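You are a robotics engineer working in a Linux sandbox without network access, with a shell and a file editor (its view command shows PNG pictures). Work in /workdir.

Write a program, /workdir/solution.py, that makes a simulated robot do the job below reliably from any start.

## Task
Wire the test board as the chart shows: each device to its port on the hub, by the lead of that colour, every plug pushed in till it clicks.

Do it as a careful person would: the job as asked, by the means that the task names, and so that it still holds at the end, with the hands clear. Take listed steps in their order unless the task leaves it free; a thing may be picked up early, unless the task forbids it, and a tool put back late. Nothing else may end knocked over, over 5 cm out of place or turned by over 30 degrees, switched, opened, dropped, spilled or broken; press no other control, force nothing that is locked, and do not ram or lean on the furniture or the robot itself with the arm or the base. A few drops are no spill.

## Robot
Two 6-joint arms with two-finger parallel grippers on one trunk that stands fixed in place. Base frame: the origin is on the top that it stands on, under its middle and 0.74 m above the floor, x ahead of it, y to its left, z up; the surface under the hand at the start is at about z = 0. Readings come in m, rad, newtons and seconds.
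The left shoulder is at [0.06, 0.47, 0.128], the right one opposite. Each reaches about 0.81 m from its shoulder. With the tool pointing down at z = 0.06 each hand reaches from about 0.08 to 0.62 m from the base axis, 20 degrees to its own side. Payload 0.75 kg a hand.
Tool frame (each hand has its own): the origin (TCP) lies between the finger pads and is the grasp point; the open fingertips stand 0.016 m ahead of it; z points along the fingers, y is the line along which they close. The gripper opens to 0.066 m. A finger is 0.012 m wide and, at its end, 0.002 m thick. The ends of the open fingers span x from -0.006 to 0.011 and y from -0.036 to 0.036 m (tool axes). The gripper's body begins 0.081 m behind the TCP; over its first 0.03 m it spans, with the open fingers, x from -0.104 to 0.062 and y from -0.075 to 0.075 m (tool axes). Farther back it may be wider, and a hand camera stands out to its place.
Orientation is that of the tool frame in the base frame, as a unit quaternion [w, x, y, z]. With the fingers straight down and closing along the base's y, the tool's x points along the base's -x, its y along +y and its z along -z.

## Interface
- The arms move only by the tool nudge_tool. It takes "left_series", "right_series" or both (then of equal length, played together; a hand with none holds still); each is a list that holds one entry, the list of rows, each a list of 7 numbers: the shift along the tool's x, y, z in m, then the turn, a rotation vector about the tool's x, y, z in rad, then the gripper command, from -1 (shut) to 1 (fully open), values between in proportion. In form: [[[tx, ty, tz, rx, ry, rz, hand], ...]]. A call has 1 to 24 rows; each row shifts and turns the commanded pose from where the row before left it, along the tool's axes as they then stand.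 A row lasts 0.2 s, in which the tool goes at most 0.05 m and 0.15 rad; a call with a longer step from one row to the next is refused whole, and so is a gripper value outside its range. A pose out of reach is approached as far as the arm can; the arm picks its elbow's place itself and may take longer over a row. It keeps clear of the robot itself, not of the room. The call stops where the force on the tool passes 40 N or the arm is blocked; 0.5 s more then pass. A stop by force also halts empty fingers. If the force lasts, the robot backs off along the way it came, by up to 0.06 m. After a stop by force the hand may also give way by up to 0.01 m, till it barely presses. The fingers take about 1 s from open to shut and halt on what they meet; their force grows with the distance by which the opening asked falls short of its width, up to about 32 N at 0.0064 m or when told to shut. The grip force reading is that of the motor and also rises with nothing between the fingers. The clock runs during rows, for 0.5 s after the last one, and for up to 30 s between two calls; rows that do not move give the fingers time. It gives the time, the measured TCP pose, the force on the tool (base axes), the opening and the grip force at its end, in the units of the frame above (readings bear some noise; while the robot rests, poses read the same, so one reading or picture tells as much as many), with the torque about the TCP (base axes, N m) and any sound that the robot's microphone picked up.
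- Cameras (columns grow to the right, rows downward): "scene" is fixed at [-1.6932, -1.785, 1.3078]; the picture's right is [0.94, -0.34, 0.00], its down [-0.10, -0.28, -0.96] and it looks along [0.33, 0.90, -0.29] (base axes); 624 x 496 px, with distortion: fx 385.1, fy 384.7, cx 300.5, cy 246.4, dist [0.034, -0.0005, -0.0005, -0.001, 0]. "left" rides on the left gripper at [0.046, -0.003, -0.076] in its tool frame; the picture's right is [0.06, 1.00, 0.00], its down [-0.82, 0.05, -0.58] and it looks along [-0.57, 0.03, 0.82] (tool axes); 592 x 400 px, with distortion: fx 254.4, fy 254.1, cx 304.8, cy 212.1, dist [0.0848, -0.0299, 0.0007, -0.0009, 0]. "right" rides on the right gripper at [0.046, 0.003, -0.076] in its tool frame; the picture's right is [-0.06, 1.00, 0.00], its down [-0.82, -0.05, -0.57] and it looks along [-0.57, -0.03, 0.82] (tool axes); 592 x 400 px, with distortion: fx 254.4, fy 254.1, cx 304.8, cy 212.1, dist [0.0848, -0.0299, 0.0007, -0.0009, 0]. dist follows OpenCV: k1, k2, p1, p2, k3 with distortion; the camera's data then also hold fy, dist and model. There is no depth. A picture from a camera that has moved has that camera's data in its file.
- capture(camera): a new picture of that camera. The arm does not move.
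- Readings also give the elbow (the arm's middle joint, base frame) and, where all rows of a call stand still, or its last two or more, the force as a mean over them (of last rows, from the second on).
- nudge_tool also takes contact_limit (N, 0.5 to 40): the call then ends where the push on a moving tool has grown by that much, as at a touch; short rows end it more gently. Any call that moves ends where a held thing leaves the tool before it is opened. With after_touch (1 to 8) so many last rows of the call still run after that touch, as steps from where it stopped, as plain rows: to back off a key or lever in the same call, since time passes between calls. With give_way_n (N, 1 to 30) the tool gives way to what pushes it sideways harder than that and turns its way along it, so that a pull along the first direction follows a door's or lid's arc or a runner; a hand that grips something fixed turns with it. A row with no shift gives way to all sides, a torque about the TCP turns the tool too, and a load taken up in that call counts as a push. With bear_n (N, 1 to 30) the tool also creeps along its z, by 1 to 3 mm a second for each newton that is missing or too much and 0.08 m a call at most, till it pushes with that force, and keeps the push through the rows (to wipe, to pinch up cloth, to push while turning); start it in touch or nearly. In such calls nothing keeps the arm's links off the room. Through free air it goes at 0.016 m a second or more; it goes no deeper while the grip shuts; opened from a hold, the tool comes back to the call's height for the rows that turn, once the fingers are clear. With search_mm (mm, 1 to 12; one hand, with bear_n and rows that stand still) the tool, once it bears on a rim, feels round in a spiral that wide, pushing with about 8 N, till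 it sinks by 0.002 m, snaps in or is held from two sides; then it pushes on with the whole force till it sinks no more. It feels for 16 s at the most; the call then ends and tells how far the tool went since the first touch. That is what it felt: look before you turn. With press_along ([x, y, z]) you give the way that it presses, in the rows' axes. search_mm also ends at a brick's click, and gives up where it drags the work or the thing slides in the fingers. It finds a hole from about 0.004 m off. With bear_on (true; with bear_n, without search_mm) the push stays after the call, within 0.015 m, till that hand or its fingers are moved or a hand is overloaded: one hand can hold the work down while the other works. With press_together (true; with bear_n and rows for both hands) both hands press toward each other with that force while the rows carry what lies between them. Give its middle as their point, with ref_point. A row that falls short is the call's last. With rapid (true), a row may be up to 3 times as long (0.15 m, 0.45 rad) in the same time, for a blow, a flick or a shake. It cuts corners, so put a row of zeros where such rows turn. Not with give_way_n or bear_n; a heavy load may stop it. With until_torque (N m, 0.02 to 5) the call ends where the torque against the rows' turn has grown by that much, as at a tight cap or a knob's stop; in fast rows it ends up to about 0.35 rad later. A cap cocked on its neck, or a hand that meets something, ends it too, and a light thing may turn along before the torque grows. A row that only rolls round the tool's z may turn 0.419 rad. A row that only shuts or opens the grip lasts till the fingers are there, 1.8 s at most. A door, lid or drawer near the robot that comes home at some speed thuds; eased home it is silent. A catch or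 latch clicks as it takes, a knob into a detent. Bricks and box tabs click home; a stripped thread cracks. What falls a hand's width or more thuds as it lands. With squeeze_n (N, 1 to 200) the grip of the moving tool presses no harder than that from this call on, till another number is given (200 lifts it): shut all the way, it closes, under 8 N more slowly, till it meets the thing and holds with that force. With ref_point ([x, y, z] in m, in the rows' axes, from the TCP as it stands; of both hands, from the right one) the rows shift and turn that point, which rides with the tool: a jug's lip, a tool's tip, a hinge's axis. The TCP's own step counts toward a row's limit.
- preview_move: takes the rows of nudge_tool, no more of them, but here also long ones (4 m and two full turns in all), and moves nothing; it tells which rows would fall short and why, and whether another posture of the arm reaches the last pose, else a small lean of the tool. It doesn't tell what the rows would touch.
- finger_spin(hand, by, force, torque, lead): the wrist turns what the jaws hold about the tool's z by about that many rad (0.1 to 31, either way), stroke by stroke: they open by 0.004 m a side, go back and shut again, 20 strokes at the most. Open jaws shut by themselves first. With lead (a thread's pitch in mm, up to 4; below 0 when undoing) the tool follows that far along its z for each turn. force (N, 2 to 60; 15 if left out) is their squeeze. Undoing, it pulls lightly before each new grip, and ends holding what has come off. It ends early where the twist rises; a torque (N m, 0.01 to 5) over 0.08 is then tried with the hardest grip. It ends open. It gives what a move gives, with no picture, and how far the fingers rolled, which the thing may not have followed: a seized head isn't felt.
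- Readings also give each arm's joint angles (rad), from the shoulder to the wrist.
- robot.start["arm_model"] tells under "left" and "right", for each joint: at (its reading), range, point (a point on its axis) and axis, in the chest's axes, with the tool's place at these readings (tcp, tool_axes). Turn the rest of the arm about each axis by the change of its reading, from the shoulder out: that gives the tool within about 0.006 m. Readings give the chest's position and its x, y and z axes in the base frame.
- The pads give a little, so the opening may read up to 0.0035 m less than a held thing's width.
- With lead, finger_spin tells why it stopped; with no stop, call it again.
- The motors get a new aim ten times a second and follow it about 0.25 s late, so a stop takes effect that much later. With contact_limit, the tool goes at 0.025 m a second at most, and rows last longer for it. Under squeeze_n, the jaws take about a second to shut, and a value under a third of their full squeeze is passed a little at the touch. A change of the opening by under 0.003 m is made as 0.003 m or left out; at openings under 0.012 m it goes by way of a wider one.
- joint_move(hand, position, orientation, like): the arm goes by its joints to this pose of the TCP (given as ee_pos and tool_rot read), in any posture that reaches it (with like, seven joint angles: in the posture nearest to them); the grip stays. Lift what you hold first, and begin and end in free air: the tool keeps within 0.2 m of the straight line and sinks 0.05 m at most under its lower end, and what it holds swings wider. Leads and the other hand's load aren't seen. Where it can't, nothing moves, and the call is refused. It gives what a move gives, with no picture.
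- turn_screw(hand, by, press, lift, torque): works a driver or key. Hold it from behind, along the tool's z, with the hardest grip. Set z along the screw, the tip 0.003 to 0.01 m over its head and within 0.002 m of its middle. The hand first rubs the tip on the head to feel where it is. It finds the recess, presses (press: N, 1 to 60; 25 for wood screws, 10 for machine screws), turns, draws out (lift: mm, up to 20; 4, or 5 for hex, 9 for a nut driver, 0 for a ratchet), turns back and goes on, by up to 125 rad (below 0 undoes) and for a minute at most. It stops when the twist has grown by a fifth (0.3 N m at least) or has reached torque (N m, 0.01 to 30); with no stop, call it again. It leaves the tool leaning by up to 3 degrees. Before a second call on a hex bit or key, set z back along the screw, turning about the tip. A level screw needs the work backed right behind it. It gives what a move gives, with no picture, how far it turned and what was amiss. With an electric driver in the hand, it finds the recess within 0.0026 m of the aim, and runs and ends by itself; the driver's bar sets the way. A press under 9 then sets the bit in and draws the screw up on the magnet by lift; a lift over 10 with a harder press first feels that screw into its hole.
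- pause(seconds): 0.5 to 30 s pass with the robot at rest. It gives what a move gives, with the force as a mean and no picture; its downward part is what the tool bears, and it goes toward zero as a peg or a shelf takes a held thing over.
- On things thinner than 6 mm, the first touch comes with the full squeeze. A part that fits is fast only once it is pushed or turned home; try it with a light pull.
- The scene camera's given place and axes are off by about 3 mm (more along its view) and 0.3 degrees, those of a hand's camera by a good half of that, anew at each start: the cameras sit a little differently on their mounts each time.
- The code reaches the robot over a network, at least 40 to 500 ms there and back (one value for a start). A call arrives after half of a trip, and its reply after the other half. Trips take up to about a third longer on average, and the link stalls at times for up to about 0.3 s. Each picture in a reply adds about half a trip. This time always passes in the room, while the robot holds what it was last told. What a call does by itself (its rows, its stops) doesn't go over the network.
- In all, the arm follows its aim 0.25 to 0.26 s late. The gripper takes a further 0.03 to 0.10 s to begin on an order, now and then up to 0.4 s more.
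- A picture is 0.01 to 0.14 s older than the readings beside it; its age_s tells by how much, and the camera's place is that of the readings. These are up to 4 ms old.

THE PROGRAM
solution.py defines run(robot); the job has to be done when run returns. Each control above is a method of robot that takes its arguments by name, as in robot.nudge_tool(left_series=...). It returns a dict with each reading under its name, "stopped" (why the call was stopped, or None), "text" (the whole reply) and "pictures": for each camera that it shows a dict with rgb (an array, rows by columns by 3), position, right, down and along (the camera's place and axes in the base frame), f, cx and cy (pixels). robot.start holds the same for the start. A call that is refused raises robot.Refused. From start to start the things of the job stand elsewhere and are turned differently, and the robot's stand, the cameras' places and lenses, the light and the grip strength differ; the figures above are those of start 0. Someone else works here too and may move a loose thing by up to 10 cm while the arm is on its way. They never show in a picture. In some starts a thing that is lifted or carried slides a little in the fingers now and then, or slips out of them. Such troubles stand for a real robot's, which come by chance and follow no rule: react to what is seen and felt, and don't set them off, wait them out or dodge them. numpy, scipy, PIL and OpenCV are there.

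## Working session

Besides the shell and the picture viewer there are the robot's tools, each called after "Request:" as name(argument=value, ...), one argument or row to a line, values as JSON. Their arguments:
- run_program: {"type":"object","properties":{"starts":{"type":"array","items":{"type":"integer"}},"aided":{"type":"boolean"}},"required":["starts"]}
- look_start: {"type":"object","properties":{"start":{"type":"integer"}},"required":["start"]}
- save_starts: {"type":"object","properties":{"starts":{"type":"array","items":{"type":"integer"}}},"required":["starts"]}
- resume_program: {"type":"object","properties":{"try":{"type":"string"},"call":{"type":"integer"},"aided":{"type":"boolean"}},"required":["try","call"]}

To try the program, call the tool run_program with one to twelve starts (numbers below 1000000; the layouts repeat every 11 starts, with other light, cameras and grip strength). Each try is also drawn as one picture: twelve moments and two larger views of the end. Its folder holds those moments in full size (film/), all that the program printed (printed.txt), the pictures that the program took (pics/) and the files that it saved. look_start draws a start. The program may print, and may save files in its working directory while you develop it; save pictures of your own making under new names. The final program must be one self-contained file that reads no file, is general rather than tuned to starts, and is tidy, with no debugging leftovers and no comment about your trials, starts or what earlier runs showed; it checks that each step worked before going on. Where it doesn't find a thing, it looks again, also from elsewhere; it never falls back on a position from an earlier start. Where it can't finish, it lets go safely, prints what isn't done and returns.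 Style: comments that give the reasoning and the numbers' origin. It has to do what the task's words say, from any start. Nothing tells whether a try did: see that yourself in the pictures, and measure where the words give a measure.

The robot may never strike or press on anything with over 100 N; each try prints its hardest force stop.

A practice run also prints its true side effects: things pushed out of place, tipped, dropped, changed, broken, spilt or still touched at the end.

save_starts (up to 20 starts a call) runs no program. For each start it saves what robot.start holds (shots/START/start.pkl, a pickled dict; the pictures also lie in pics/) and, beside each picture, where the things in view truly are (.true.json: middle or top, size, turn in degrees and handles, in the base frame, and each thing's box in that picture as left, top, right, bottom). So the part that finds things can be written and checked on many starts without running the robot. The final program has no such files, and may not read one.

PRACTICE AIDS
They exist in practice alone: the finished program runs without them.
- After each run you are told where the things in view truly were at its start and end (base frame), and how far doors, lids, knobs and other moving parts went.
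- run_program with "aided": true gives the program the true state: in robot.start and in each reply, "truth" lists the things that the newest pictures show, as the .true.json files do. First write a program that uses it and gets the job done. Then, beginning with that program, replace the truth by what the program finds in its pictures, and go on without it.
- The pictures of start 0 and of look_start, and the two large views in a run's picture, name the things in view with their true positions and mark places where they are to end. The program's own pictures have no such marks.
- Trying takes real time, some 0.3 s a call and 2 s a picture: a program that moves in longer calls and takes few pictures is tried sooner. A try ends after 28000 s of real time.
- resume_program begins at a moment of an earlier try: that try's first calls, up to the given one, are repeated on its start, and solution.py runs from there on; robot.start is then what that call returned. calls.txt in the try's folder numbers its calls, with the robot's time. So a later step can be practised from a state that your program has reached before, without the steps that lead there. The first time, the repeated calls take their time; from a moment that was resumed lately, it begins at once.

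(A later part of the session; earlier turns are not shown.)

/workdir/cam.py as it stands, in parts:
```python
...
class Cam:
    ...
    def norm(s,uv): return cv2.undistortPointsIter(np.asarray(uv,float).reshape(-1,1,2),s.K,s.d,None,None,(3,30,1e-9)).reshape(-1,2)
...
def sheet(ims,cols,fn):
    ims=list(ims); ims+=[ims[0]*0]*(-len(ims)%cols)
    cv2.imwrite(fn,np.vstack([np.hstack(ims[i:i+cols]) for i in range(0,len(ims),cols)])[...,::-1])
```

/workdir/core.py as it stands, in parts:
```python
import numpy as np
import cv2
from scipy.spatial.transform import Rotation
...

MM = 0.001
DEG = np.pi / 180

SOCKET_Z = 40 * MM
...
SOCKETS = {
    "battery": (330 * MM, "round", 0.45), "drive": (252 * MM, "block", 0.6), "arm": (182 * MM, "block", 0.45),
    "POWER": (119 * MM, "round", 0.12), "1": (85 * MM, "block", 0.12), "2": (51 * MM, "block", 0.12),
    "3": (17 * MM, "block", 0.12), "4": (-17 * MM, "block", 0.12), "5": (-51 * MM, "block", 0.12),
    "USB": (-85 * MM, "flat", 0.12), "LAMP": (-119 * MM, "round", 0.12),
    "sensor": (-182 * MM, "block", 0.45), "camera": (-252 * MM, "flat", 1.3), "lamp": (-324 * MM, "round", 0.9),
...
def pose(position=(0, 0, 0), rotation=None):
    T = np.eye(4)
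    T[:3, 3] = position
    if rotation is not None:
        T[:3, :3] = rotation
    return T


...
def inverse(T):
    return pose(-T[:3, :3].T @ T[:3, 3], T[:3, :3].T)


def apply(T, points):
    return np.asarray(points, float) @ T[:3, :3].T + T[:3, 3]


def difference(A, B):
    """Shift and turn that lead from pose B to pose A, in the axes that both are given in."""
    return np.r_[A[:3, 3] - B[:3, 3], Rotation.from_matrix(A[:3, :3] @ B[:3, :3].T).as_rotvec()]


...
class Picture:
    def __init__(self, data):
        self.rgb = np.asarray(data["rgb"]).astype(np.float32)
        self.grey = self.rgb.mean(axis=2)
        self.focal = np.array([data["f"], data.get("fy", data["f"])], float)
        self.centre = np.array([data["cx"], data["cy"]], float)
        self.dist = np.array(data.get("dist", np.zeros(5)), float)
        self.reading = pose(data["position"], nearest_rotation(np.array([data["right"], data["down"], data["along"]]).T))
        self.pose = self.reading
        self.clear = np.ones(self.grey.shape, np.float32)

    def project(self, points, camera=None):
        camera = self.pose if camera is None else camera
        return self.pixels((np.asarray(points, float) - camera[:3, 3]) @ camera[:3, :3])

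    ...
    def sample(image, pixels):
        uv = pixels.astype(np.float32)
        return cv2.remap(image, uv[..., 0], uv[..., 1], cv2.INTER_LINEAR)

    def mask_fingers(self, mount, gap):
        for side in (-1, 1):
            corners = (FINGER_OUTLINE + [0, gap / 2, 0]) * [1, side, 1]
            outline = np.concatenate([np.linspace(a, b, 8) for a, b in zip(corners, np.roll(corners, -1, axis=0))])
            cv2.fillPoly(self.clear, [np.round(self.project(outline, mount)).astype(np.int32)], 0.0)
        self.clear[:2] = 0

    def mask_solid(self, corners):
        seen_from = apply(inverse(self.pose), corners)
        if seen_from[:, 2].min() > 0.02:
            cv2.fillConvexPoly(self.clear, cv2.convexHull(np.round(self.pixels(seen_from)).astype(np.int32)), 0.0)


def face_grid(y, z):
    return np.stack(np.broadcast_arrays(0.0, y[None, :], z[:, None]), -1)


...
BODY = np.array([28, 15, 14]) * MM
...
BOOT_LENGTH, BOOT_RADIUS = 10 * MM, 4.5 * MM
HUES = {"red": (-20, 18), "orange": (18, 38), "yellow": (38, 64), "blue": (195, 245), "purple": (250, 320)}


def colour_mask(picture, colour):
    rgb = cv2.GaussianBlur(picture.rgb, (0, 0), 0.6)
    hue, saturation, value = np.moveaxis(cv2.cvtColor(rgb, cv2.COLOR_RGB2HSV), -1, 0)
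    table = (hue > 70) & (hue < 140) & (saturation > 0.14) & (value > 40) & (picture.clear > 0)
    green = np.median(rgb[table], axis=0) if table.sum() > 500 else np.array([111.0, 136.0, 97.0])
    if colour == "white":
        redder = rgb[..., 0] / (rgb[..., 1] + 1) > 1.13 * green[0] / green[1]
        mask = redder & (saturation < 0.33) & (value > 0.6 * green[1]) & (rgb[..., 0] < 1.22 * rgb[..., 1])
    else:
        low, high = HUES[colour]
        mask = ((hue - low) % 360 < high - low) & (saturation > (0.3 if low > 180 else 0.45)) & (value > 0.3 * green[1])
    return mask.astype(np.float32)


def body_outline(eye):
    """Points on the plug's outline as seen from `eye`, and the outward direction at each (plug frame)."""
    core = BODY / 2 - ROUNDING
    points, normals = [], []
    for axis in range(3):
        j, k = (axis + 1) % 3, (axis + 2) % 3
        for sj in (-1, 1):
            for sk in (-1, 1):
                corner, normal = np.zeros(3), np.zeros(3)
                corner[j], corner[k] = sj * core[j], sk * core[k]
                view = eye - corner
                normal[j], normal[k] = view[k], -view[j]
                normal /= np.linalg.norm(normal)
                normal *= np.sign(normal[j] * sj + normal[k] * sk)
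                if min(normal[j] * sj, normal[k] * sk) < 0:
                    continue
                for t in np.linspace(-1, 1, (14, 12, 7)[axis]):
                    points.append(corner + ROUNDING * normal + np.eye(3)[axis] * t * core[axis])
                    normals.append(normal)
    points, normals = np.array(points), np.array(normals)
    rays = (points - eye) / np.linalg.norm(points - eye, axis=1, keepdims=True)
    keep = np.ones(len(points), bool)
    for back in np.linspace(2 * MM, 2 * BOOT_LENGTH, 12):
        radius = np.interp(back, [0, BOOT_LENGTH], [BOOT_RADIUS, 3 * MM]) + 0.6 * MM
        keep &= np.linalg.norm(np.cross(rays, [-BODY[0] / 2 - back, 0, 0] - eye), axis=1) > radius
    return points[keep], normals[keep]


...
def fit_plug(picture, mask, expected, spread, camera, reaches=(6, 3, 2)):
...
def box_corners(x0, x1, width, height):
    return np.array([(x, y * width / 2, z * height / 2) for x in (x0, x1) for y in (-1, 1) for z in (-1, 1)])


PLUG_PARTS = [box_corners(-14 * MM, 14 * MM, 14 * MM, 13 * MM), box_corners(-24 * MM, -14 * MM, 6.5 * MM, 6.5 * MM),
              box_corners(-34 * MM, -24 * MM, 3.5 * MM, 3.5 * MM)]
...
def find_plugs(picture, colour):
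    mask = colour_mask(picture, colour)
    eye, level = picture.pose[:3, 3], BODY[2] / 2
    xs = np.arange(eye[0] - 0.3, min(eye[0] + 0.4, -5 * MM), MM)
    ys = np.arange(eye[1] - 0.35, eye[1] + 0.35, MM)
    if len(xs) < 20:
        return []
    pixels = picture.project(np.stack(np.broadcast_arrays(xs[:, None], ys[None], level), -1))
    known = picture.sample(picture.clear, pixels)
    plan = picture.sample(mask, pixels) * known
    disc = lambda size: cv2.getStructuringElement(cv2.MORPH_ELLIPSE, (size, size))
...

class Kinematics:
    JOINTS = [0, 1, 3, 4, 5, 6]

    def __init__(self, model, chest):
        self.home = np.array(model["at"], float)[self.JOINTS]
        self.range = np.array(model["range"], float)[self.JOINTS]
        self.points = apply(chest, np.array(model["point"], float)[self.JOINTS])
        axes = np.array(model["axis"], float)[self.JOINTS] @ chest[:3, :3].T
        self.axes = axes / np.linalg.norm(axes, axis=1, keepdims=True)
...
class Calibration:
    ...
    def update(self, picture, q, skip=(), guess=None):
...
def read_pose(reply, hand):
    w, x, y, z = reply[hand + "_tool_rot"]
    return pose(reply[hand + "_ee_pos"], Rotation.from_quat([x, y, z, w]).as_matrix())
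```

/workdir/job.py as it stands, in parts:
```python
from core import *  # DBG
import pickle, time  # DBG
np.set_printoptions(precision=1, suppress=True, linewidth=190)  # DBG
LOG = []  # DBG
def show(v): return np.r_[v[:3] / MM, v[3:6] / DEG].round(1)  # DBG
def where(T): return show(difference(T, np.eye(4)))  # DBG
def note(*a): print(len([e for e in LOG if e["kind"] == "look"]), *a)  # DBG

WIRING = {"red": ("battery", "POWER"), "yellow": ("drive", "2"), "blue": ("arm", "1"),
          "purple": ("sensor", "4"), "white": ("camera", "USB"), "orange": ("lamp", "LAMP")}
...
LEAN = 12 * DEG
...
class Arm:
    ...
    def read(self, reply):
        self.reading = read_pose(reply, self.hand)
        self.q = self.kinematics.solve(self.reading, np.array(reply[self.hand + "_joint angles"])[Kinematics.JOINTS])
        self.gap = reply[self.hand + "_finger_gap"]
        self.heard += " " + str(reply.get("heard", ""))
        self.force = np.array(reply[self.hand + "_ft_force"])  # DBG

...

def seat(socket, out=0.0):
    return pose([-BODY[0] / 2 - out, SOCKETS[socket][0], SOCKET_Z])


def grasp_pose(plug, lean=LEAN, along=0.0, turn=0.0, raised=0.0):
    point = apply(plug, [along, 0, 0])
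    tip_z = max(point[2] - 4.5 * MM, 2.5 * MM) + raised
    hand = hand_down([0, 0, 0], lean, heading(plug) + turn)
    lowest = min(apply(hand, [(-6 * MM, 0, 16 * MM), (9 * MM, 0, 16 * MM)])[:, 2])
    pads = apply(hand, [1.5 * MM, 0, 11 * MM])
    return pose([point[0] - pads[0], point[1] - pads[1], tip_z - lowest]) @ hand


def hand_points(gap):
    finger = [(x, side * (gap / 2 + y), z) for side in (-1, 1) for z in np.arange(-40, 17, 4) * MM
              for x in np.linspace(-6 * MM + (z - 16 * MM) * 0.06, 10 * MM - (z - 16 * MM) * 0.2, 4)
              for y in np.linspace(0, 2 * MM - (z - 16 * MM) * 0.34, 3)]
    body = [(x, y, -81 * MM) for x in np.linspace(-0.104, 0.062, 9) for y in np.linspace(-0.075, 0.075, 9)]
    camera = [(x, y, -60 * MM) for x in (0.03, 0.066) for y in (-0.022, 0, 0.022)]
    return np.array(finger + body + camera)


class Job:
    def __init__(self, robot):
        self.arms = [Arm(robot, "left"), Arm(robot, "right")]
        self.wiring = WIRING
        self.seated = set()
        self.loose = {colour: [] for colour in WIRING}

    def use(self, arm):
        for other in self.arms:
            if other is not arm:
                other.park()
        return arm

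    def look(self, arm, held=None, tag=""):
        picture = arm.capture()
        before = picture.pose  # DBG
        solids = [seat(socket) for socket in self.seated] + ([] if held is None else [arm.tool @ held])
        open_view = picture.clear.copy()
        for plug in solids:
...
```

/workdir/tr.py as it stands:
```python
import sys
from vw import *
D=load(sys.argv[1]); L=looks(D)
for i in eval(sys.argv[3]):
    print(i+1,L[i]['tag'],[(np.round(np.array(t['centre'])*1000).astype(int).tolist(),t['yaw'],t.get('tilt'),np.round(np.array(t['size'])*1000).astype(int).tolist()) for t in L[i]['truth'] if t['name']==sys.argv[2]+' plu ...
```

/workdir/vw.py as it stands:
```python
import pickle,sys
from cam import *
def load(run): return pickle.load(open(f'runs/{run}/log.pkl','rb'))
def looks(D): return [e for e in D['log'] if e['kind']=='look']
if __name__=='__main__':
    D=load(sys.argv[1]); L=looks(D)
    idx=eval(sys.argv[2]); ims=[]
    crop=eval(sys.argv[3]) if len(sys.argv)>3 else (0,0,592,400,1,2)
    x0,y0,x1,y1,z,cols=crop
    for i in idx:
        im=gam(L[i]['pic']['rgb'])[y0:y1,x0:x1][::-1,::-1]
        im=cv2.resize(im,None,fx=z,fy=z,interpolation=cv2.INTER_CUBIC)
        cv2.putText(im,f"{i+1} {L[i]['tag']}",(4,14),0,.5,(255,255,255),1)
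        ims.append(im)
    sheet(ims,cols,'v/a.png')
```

```bash
cd /workdir && python tr.py 011_start0 red "[49,60,63,68,72,74,76,84,86,87,88,89,90]" | cut -c1-200; python vw.py 011_start0 "[60,68,87,90]" "(150,80,450,280,2,2)"; grep -i "red plug" runs/011_start0/printed.txt | cut -c1-600
```

```text
50 seat [([331, 119, 40], -90.0, 90, [15, 14, 46])]
61 view [([331, 330, 41], -90.0, 89, [15, 14, 46]), ([331, 119, 40], -90.0, 90, [15, 14, 46])]
64 seat [([330, 119, 39], -90.0, 94, [15, 14, 46])]
69 view [([330, 119, 40], -90.0, 91, [15, 14, 46])]
73 view [([331, 330, 40], -89.0, 89, [15, 14, 46]), ([330, 119, 40], -90.0, 91, [15, 14, 46])]
75 front [([331, 330, 40], -89.0, 89, [15, 14, 46]), ([330, 121, 40], -94.0, 90, [15, 14, 46])]
77 front [([331, 330, 40], -89.0, 90, [15, 14, 46]), ([330, 121, 40], -95.0, 90, [15, 14, 46])]
85 front [([331, 330, 40], -90.0, 90, [15, 14, 46]), ([330, 121, 40], -95.0, 89, [15, 14, 46])]
87 view [([331, 330, 40], -90.0, 91, [15, 14, 46]), ([330, 120, 40], -94.0, 90, [15, 14, 46])]
88 view [([331, 330, 40], -90.0, 91, [15, 14, 46]), ([330, 120, 40], -94.0, 90, [15, 14, 46])]
89 hover [([331, 330, 40], -90.0, 91, [15, 14, 46])]
90 front [([331, 330, 40], -90.0, 91, [15, 14, 46]), ([329, 122, 41], -99.0, 88, [15, 14, 46])]
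91 seat [([331, 330, 40], -90.0, 91, [15, 14, 46]), ([329, 123, 41], -103.0, 86, [15, 14, 46])]
```

View /workdir/v/a.png

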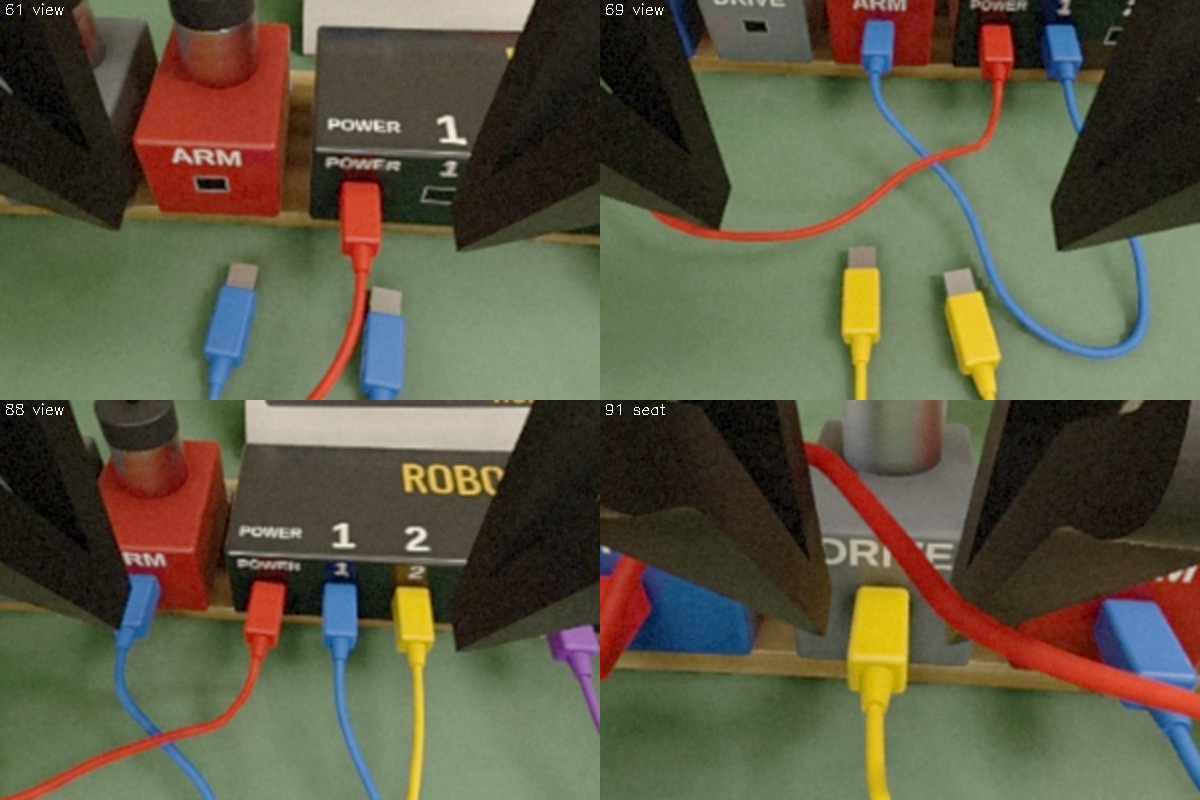

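```bash
cd /workdir && mkdir -p old && cp core.py old/core1.py && cp job.py old/job1.py && python - <<'E'
s=open('core.py').read()
s=s.replace("import numpy as np\n","import copy\nimport itertools\n\nimport numpy as np\n",1)
s=s.replace("""        self.clear = np.ones(self.grey.shape, np.float32)
""","""        self.clear = np.ones(self.grey.shape, np.float32)
        self.masks = {}
""")
a=s.index("    def mask_solid"); b=s.index("def face_grid")
s=s[:a]+'''    def cover(self, image, corners):
        seen_from = apply(inverse(self.pose), corners)
        if seen_from[:, 2].min() > 0.02:
            cv2.fillConvexPoly(image, cv2.convexHull(np.round(self.pixels(seen_from)).astype(np.int32)), 0.0)
        return image

    def without(self, plugs):
        rest = copy.copy(self)
        rest.clear = self.clear.copy()
        for plug in plugs:
            self.cover(rest.clear, apply(plug, box_corners(-26 * MM, 15 * MM, 17 * MM, 16 * MM)))
        return rest

    def mask(self, colour):
        if not self.masks:
            self.masks.update(colour_masks(self))
        return self.masks[colour]


'''+s[b:]
a=s.index("def colour_mask"); b=s.index("def body_outline")
s=s[:a]+'''def colour_masks(picture):
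    rgb = cv2.GaussianBlur(picture.rgb, (0, 0), 0.6)
    hue, saturation, value = np.moveaxis(cv2.cvtColor(rgb, cv2.COLOR_RGB2HSV), -1, 0)
    table = (hue > 70) & (hue < 140) & (saturation > 0.14) & (value > 40) & (picture.clear > 0)
    green = np.median(rgb[table], axis=0) if table.sum() > 500 else np.array([111.0, 136.0, 97.0])
    redder = rgb[..., 0] / (rgb[..., 1] + 1) > 1.13 * green[0] / green[1]
    masks = {"white": redder & (saturation < 0.33) & (value > 0.6 * green[1]) & (rgb[..., 0] < 1.22 * rgb[..., 1])}
    for colour, (low, high) in HUES.items():
        masks[colour] = ((hue - low) % 360 < high - low) & (saturation > (0.3 if low > 180 else 0.45)) & (value > 0.3 * green[1])
    return {colour: mask.astype(np.float32) for colour, mask in masks.items()}


'''+s[b:]
s=s.replace('''"purple": (250, 320)}
''','''"purple": (250, 320)}
COLOURS = [*HUES, "white"]
''')
s=s.replace("    mask = colour_mask(picture, colour)\n    eye, level","    mask = picture.mask(colour)\n    eye, level")
a=s.index("class Kinematics")
s=s[:a]+'''def seat(socket, out=0.0):
    return pose([-BODY[0] / 2 - out, SOCKETS[socket][0], SOCKET_Z])


def stands_out(picture, colour, socket):
    """How far a plug stands out of its socket: None if the picture can't tell, infinite if no plug is there."""
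    home, mask = seat(socket), picture.mask(colour)
    rear = box_corners(-30 * MM, -4 * MM, 18 * MM, 15 * MM)
    corners = picture.project(apply(home, rear))
    pixels = np.stack(np.meshgrid(*[np.arange(a - 1, b + 1, 0.5) for a, b in zip(corners.min(0), corners.max(0))]), -1)

    def drawn(parts, plug):
        image = np.zeros(pixels.shape[:2], np.uint8)
        for part in parts:
            outline = (picture.project(apply(plug, part)) - pixels[0, 0]) * 8
            cv2.fillConvexPoly(image, cv2.convexHull(outline.astype(np.int32)), 1, shift=2)
        return image

    own, zone = picture.sample(mask, pixels), drawn([rear], home)
    other = np.max([picture.sample(picture.mask(c), pixels) for c in COLOURS if c != colour], axis=0)
    known = picture.sample(picture.clear, pixels) * zone * np.maximum(own, 1 - other)
    if known.sum() < 0.5 * zone.sum():
        return None
    outs = np.arange(-2, 12, 0.5) * MM
    misfits = [(np.abs(drawn(PLUG_PARTS, seat(socket, out)) - own) * known).sum() / known.sum() for out in outs]
    by_rear = outs[np.argmin(misfits)]
    plug, share = fit_plug(picture, mask, seat(socket, by_rear), np.r_[4 * MM, MM, 0.5 * MM, DEG, DEG, 3 * DEG], picture.pose)
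    by_outline = home[0, 3] - plug[0, 3]
    note("   stands", socket, round(by_rear / MM, 1), round(min(misfits), 2), round(known.sum() / zone.sum(), 2), round(by_outline / MM, 1), round(share, 2))  # DBG
    if share < 0.5:
        return np.inf if min(misfits) > 0.3 else by_rear
    return max(by_outline, (by_outline + by_rear) / 2)


class Clutter:
    """Tells where leads run near a plug. A point in space can hold one only if every picture shows a lead there."""

    def __init__(self, colour, plug, pictures):
        self.views = []
        for picture in pictures:
            own = picture.mask(colour).copy()
            for part in (box_corners(-15 * MM, 16 * MM, 19 * MM, 16 * MM), box_corners(-70 * MM, 0, 13 * MM, 14 * MM)):
                picture.cover(own, apply(plug, part))
            leads = np.max([own] + [picture.mask(c) for c in COLOURS if c != colour], axis=0)
            picture.cover(leads if colour == "white" else own, apply(plug, box_corners(14 * MM, 28 * MM, 15 * MM, 10 * MM)))  # DBG
            white = picture.cover(picture.mask("white").copy(), apply(plug, box_corners(13 * MM, 28 * MM, 15 * MM, 10 * MM)))
            leads = np.max([own * (white if colour == "white" else 1)] + [white if c == "white" else picture.mask(c) for c in COLOURS if c != colour], axis=0)
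            self.views.append((picture, leads))

    def share(self, columns):
        """The share of these columns of points that a lead passes through."""
        taken, seen = np.ones(columns.shape[:2], np.float32), np.zeros(columns.shape[:2], bool)
        for picture, leads in self.views:
            eye, pixels = picture.pose[:3, 3], picture.project(columns)
            behind = eye[0] + (columns[..., 0] - eye[0]) * eye[2] / np.maximum(eye[2] - columns[..., 2], MM)
            known = (picture.sample(picture.clear, pixels) > 0.99) & (behind < 2 * MM)
            taken, seen = np.where(known, np.minimum(taken, picture.sample(leads, pixels)), taken), seen | known
        return float((taken * seen).max(axis=1).mean())


def columns(xs, ys, zs):
    return np.stack(np.meshgrid(xs, ys, zs, indexing="ij"), -1).reshape(-1, len(zs), 3) * MM


'''+s[a:]
s=s.replace("""            leads = np.max([own] + [picture.mask(c) for c in COLOURS if c != colour], axis=0)
            picture.cover(leads if colour == "white" else own, apply(plug, box_corners(14 * MM, 28 * MM, 15 * MM, 10 * MM)))  # DBG
            white = picture.cover(picture.mask("white").copy(), apply(plug, box_corners(13 * MM, 28 * MM, 15 * MM, 10 * MM)))
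            leads = np.max([own * (white if colour == "white" else 1)] + [white if c == "white" else picture.mask(c) for c in COLOURS if c != colour], axis=0)
            self.views.append((picture, leads))
""","""            self.views.append((picture, np.max(list(masks.values()), axis=0)))
""").replace("""            own = picture.mask(colour).copy()
            for part in (box_corners(-15 * MM, 16 * MM, 19 * MM, 16 * MM), box_corners(-70 * MM, 0, 13 * MM, 14 * MM)):
                picture.cover(own, apply(plug, part))
""","""            masks = {c: picture.mask(c).copy() for c in COLOURS}
            picture.cover(masks[colour], apply(plug, box_corners(-15 * MM, 16 * MM, 19 * MM, 16 * MM)))
            picture.cover(masks[colour], apply(plug, box_corners(-70 * MM, 0, 13 * MM, 14 * MM)))
            picture.cover(masks["white"], apply(plug, box_corners(13 * MM, 28 * MM, 15 * MM, 10 * MM)))
""")
s=s.replace('''MM = 0.001
''','''import pickle, time  # DBG
np.set_printoptions(precision=1, suppress=True, linewidth=190)  # DBG
LOG = []  # DBG
def show(v): return np.r_[v[:3] / MM, v[3:6] / DEG].round(1)  # DBG
def where(T): return show(difference(T, np.eye(4)))  # DBG
def note(*a): print(len([e for e in LOG if e["kind"] == "look"]), *a)  # DBG
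MM = 0.001
''',1)
open('core.py','w').write(s)
E
cat > e1.py <<'E'
import sys,pickle,warnings; warnings.simplefilter('ignore')
from core import *
from cam import sheet,gam
WIR={"red": ("battery", "POWER"), "yellow": ("drive", "2"), "blue": ("arm", "1"),"purple": ("sensor", "4"), "white": ("camera", "USB"), "orange": ("lamp", "LAMP")}
COL={s:c for c,v in WIR.items() for s in v}
class Run:
    def __init__(s,name):
        s.D=pickle.load(open(f'runs/{name}/log.pkl','rb')); s.st=s.D['start']
        s.L=[e for e in s.D['log'] if e['kind']=='look']
    def pic(s,i):
        e=s.L[i]; h=e['hand']; p=Picture(e['pic']); p.mask_fingers(inverse(read_pose(s.st,h))@Picture(s.st['pictures'][h]).reading,e['gap']); p.pose=e['pose']; return p
E
cat > e2.py <<'E'
from e1 import *
sys.path.insert(0,'old')
R=Run('011_start0')
import importlib.util
src=open('old/job1.py').read(); a=src.index('def grasp_pose'); b=src.index('def hand_points'); LEAN=12*DEG; exec(src[a:b])
for i,e in enumerate(R.L):
    if e['tag']!='hover': continue
    v,h=R.pic(i-1),R.pic(i)
    for c in COLOURS:
        for p,sh in find_plugs(h.without([seat(s) for s in e['seated']]),c):
            if np.linalg.norm(p[:2,3]-e['tool'][:2,3])<.04:
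                out=[]
                for pics in([v],[v,h]):
                    C=Clutter(c,p,pics)
                    out.append([round(C.share(apply(grasp_pose(p,LEAN,a*MM),columns(np.arange(-9,14,2.5),np.arange(-18,18.1,2),np.arange(16,-60,-4)))),2) for a in(3,-1,-9,-19,-32)])
                lift=[round(C.share(apply(p,columns(np.arange(-8,27,2.5)-d,np.arange(-8,8.1,2),np.arange(8,70,4)))),2) for d in(0,15,30,45)]
                print(i+1,c,out,lift)
E
python e2.py
```

```text
20 white [[0.01, 0.0, 0.0, 0.0, 0.0], [0.01, 0.0, 0.0, 0.0, 0.0]] [0.01, 0.01, 0.0, 0.0]
22 white [[0.0, 0.0, 0.0, 0.0, 0.0], [0.0, 0.0, 0.0, 0.0, 0.0]] [0.0, 0.0, 0.0, 0.0]
26 white [[0.0, 0.0, 0.0, 0.0, 0.08], [0.0, 0.0, 0.0, 0.0, 0.0]] [0.0, 0.0, 0.0, 0.01]
30 orange [[0.48, 0.52, 0.49, 0.45, 0.38], [0.18, 0.2, 0.21, 0.21, 0.12]] [0.06, 0.12, 0.12, 0.05]
34 orange [[0.36, 0.35, 0.38, 0.38, 0.54], [0.1, 0.11, 0.14, 0.09, 0.05]] [0.01, 0.01, 0.01, 0.01]
38 purple [[0.07, 0.07, 0.03, 0.02, 0.02], [0.04, 0.03, 0.01, 0.01, 0.01]] [0.02, 0.04, 0.03, 0.02]
42 purple [[0.37, 0.45, 0.43, 0.42, 0.29], [0.05, 0.06, 0.07, 0.07, 0.01]] [0.0, 0.0, 0.0, 0.0]
48 red [[0.42, 0.45, 0.46, 0.41, 0.34], [0.23, 0.27, 0.25, 0.18, 0.13]] [0.15, 0.28, 0.24, 0.13]
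56 red [[0.36, 0.49, 0.42, 0.45, 0.35], [0.11, 0.15, 0.16, 0.25, 0.14]] [0.02, 0.05, 0.08, 0.08]
58 red [[0.62, 0.62, 0.61, 0.49, 0.46], [0.13, 0.16, 0.2, 0.15, 0.1]] [0.05, 0.06, 0.05, 0.05]
62 blue [[0.23, 0.2, 0.14, 0.06, 0.0], [0.2, 0.17, 0.12, 0.05, 0.0]] [0.03, 0.0, 0.0, 0.0]
66 blue [[0.0, 0.0, 0.0, 0.13, 0.38], [0.0, 0.0, 0.0, 0.11, 0.31]] [0.0, 0.0, 0.04, 0.3]
70 yellow [[0.58, 0.53, 0.38, 0.17, 0.0], [0.32, 0.3, 0.23, 0.14, 0.0]] [0.39, 0.14, 0.04, 0.02]
74 yellow [[0.13, 0.05, 0.06, 0.25, 0.56], [0.03, 0.01, 0.05, 0.12, 0.07]] [0.42, 0.02, 0.0, 0.0]
89 yellow [[0.23, 0.28, 0.38, 0.4, 0.26], [0.19, 0.21, 0.24, 0.25, 0.19]] [0.01, 0.17, 0.37, 0.28]
```

```bash
cd /workdir && cat > e3.py <<'E'
from e1 import *
R=Run(sys.argv[1]); ims=[]
for i in eval(sys.argv[2]):
    p=R.pic(i); im=gam(p.rgb.astype(np.uint8))
    im[p.mask('white')*p.clear>0]=(255,0,255)
    im[np.max([p.mask(c) for c in HUES],0)*p.clear>0]=(0,255,255)
    ims.append(im[::-1,::-1])
sheet(ims,2,'v/a.png')
E
python e3.py 011_start0 "[28,29,46,47,68,69]"
```

```text
(no output)
```

View /workdir/v/a.png

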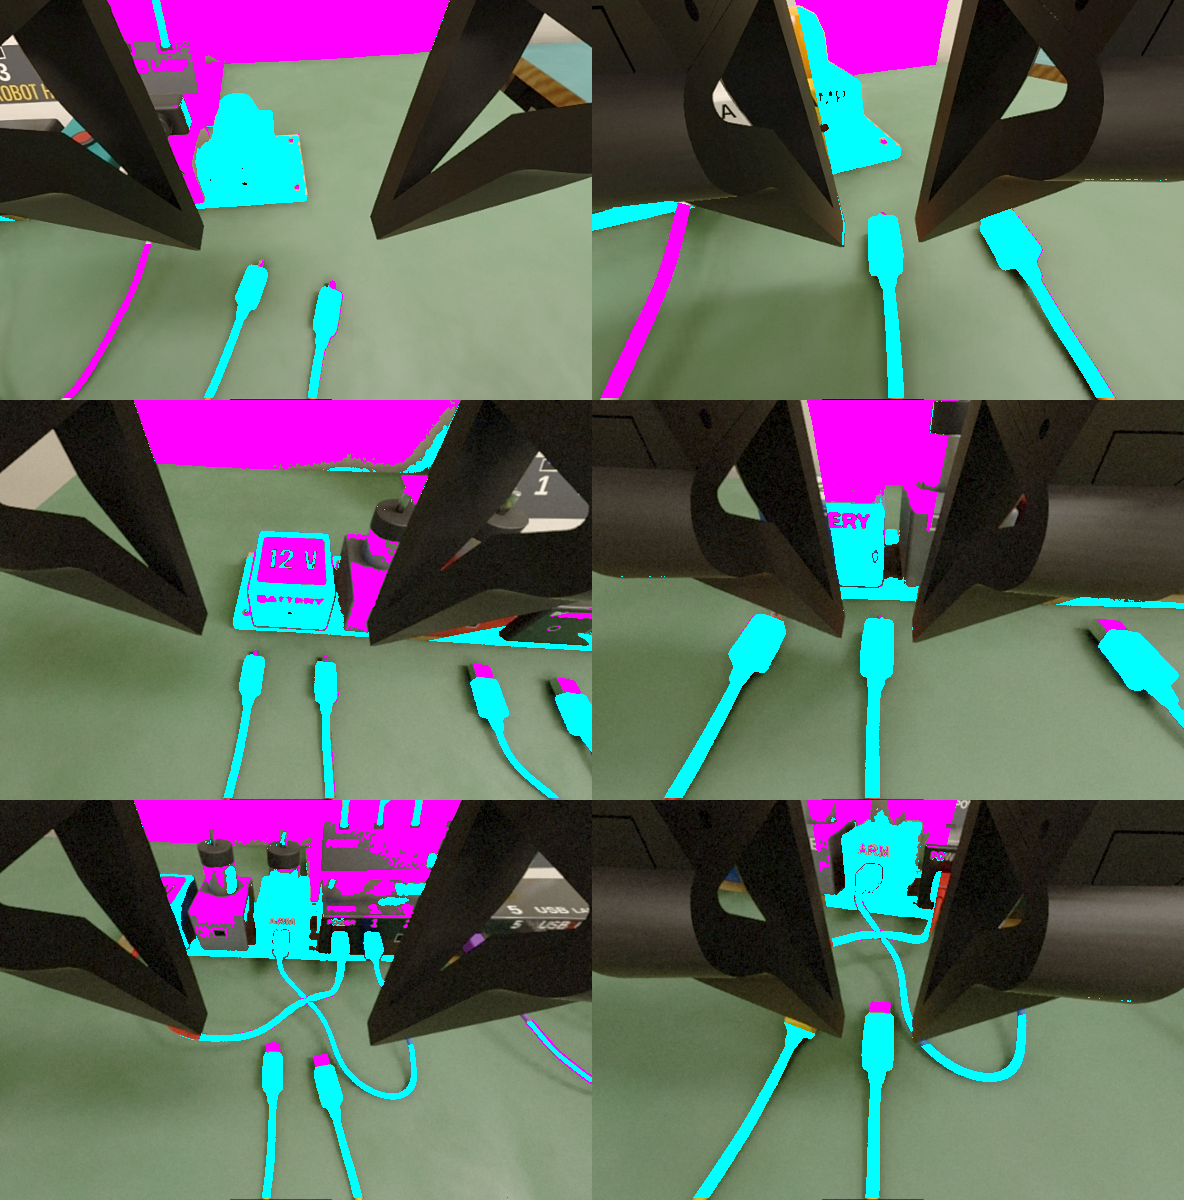

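```bash
cd /workdir && python - <<'E'
s=open('core.py').read()
s=s.replace("""            picture.cover(masks["white"], apply(plug, box_corners(13""","""            masks["white"] = cv2.morphologyEx(masks["white"], cv2.MORPH_OPEN, np.ones((3, 3), np.uint8))
            picture.cover(masks["white"], apply(plug, box_corners(13""")
s=s.replace("return float((taken * seen).max(axis=1).mean())","return float((taken * seen > 0.5).any(axis=1).mean())")
open('core.py','w').write(s)
E
python e2.py
```

```text
20 white [[0.01, 0.0, 0.0, 0.0, 0.0], [0.01, 0.0, 0.0, 0.0, 0.0]] [0.01, 0.01, 0.0, 0.0]
22 white [[0.0, 0.0, 0.0, 0.0, 0.0], [0.0, 0.0, 0.0, 0.0, 0.0]] [0.0, 0.0, 0.0, 0.0]
26 white [[0.0, 0.0, 0.0, 0.0, 0.07], [0.0, 0.0, 0.0, 0.0, 0.0]] [0.0, 0.0, 0.0, 0.01]
30 orange [[0.52, 0.58, 0.54, 0.48, 0.42], [0.19, 0.21, 0.22, 0.19, 0.09]] [0.06, 0.12, 0.12, 0.05]
34 orange [[0.36, 0.33, 0.36, 0.36, 0.55], [0.12, 0.1, 0.13, 0.08, 0.03]] [0.01, 0.01, 0.0, 0.0]
38 purple [[0.0, 0.0, 0.0, 0.0, 0.0], [0.0, 0.0, 0.0, 0.0, 0.0]] [0.0, 0.0, 0.0, 0.0]
42 purple [[0.0, 0.0, 0.0, 0.0, 0.0], [0.0, 0.0, 0.0, 0.0, 0.0]] [0.0, 0.0, 0.0, 0.0]
48 red [[0.48, 0.52, 0.51, 0.45, 0.38], [0.25, 0.31, 0.27, 0.18, 0.1]] [0.14, 0.29, 0.25, 0.11]
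56 red [[0.36, 0.55, 0.43, 0.49, 0.37], [0.11, 0.17, 0.15, 0.27, 0.15]] [0.01, 0.06, 0.08, 0.08]
58 red [[0.67, 0.66, 0.63, 0.56, 0.51], [0.14, 0.16, 0.19, 0.14, 0.1]] [0.06, 0.06, 0.04, 0.06]
62 blue [[0.22, 0.19, 0.13, 0.05, 0.0], [0.19, 0.17, 0.12, 0.05, 0.0]] [0.03, 0.0, 0.0, 0.0]
66 blue [[0.0, 0.0, 0.0, 0.13, 0.37], [0.0, 0.0, 0.0, 0.11, 0.31]] [0.0, 0.0, 0.04, 0.29]
70 yellow [[0.57, 0.53, 0.38, 0.17, 0.0], [0.32, 0.29, 0.23, 0.14, 0.0]] [0.38, 0.13, 0.03, 0.02]
74 yellow [[0.13, 0.04, 0.06, 0.25, 0.56], [0.03, 0.02, 0.05, 0.12, 0.07]] [0.43, 0.02, 0.0, 0.0]
89 yellow [[0.24, 0.28, 0.38, 0.41, 0.26], [0.19, 0.21, 0.23, 0.25, 0.19]] [0.01, 0.17, 0.37, 0.28]
```

```bash
cd /workdir && python - <<'E'
s=open('core.py').read()
a=s.index("            masks = {c: picture.mask(c).copy()"); b=s.index("            self.views.append((picture, np.max")
s=s[:a]+'''            masks = {c: cv2.morphologyEx(picture.mask(c), cv2.MORPH_OPEN, np.ones((3, 3), np.uint8)) for c in COLOURS}
            for own in SHADES.get(colour, [colour]):
                picture.cover(masks[own], apply(plug, box_corners(-16 * MM, 16 * MM, 20 * MM, 17 * MM)))
                picture.cover(masks[own], apply(plug, box_corners(-70 * MM, 0, 13 * MM, 15 * MM)))
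            picture.cover(masks["white"], apply(plug, box_corners(13 * MM, 28 * MM, 15 * MM, 10 * MM)))
'''+s[b:]
s=s.replace('''COLOURS = [*HUES, "white"]
''','''COLOURS = [*HUES, "white"]
SHADES = {"red": ["red", "orange"], "orange": ["red", "orange", "yellow"], "yellow": ["orange", "yellow"]}
''')
open('core.py','w').write(s)
E
python e2.py
```

```text
20 white [[0.0, 0.0, 0.0, 0.0, 0.0], [0.0, 0.0, 0.0, 0.0, 0.0]] [0.0, 0.0, 0.0, 0.0]
22 white [[0.0, 0.0, 0.0, 0.0, 0.0], [0.0, 0.0, 0.0, 0.0, 0.0]] [0.0, 0.0, 0.0, 0.0]
26 white [[0.0, 0.0, 0.0, 0.0, 0.07], [0.0, 0.0, 0.0, 0.0, 0.0]] [0.0, 0.0, 0.0, 0.01]
30 orange [[0.0, 0.0, 0.0, 0.0, 0.0], [0.0, 0.0, 0.0, 0.0, 0.0]] [0.0, 0.0, 0.0, 0.0]
34 orange [[0.0, 0.0, 0.0, 0.0, 0.23], [0.0, 0.0, 0.0, 0.0, 0.01]] [0.0, 0.0, 0.0, 0.0]
38 purple [[0.0, 0.0, 0.0, 0.0, 0.0], [0.0, 0.0, 0.0, 0.0, 0.0]] [0.0, 0.0, 0.0, 0.0]
42 purple [[0.0, 0.0, 0.0, 0.0, 0.0], [0.0, 0.0, 0.0, 0.0, 0.0]] [0.0, 0.0, 0.0, 0.0]
48 red [[0.0, 0.0, 0.0, 0.0, 0.0], [0.0, 0.0, 0.0, 0.0, 0.0]] [0.0, 0.0, 0.0, 0.0]
56 red [[0.0, 0.0, 0.0, 0.0, 0.0], [0.0, 0.0, 0.0, 0.0, 0.0]] [0.0, 0.0, 0.0, 0.0]
58 red [[0.0, 0.0, 0.0, 0.0, 0.0], [0.0, 0.0, 0.0, 0.0, 0.0]] [0.0, 0.0, 0.0, 0.0]
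62 blue [[0.19, 0.17, 0.11, 0.04, 0.0], [0.17, 0.15, 0.09, 0.04, 0.0]] [0.02, 0.0, 0.0, 0.0]
66 blue [[0.0, 0.0, 0.0, 0.11, 0.34], [0.0, 0.0, 0.0, 0.09, 0.26]] [0.0, 0.0, 0.02, 0.23]
70 yellow [[0.57, 0.53, 0.38, 0.17, 0.0], [0.31, 0.29, 0.23, 0.14, 0.0]] [0.36, 0.11, 0.03, 0.02]
74 yellow [[0.11, 0.03, 0.06, 0.25, 0.56], [0.02, 0.01, 0.05, 0.12, 0.06]] [0.33, 0.0, 0.0, 0.0]
89 yellow [[0.17, 0.23, 0.32, 0.32, 0.22], [0.15, 0.18, 0.19, 0.17, 0.13]] [0.0, 0.12, 0.25, 0.18]
```

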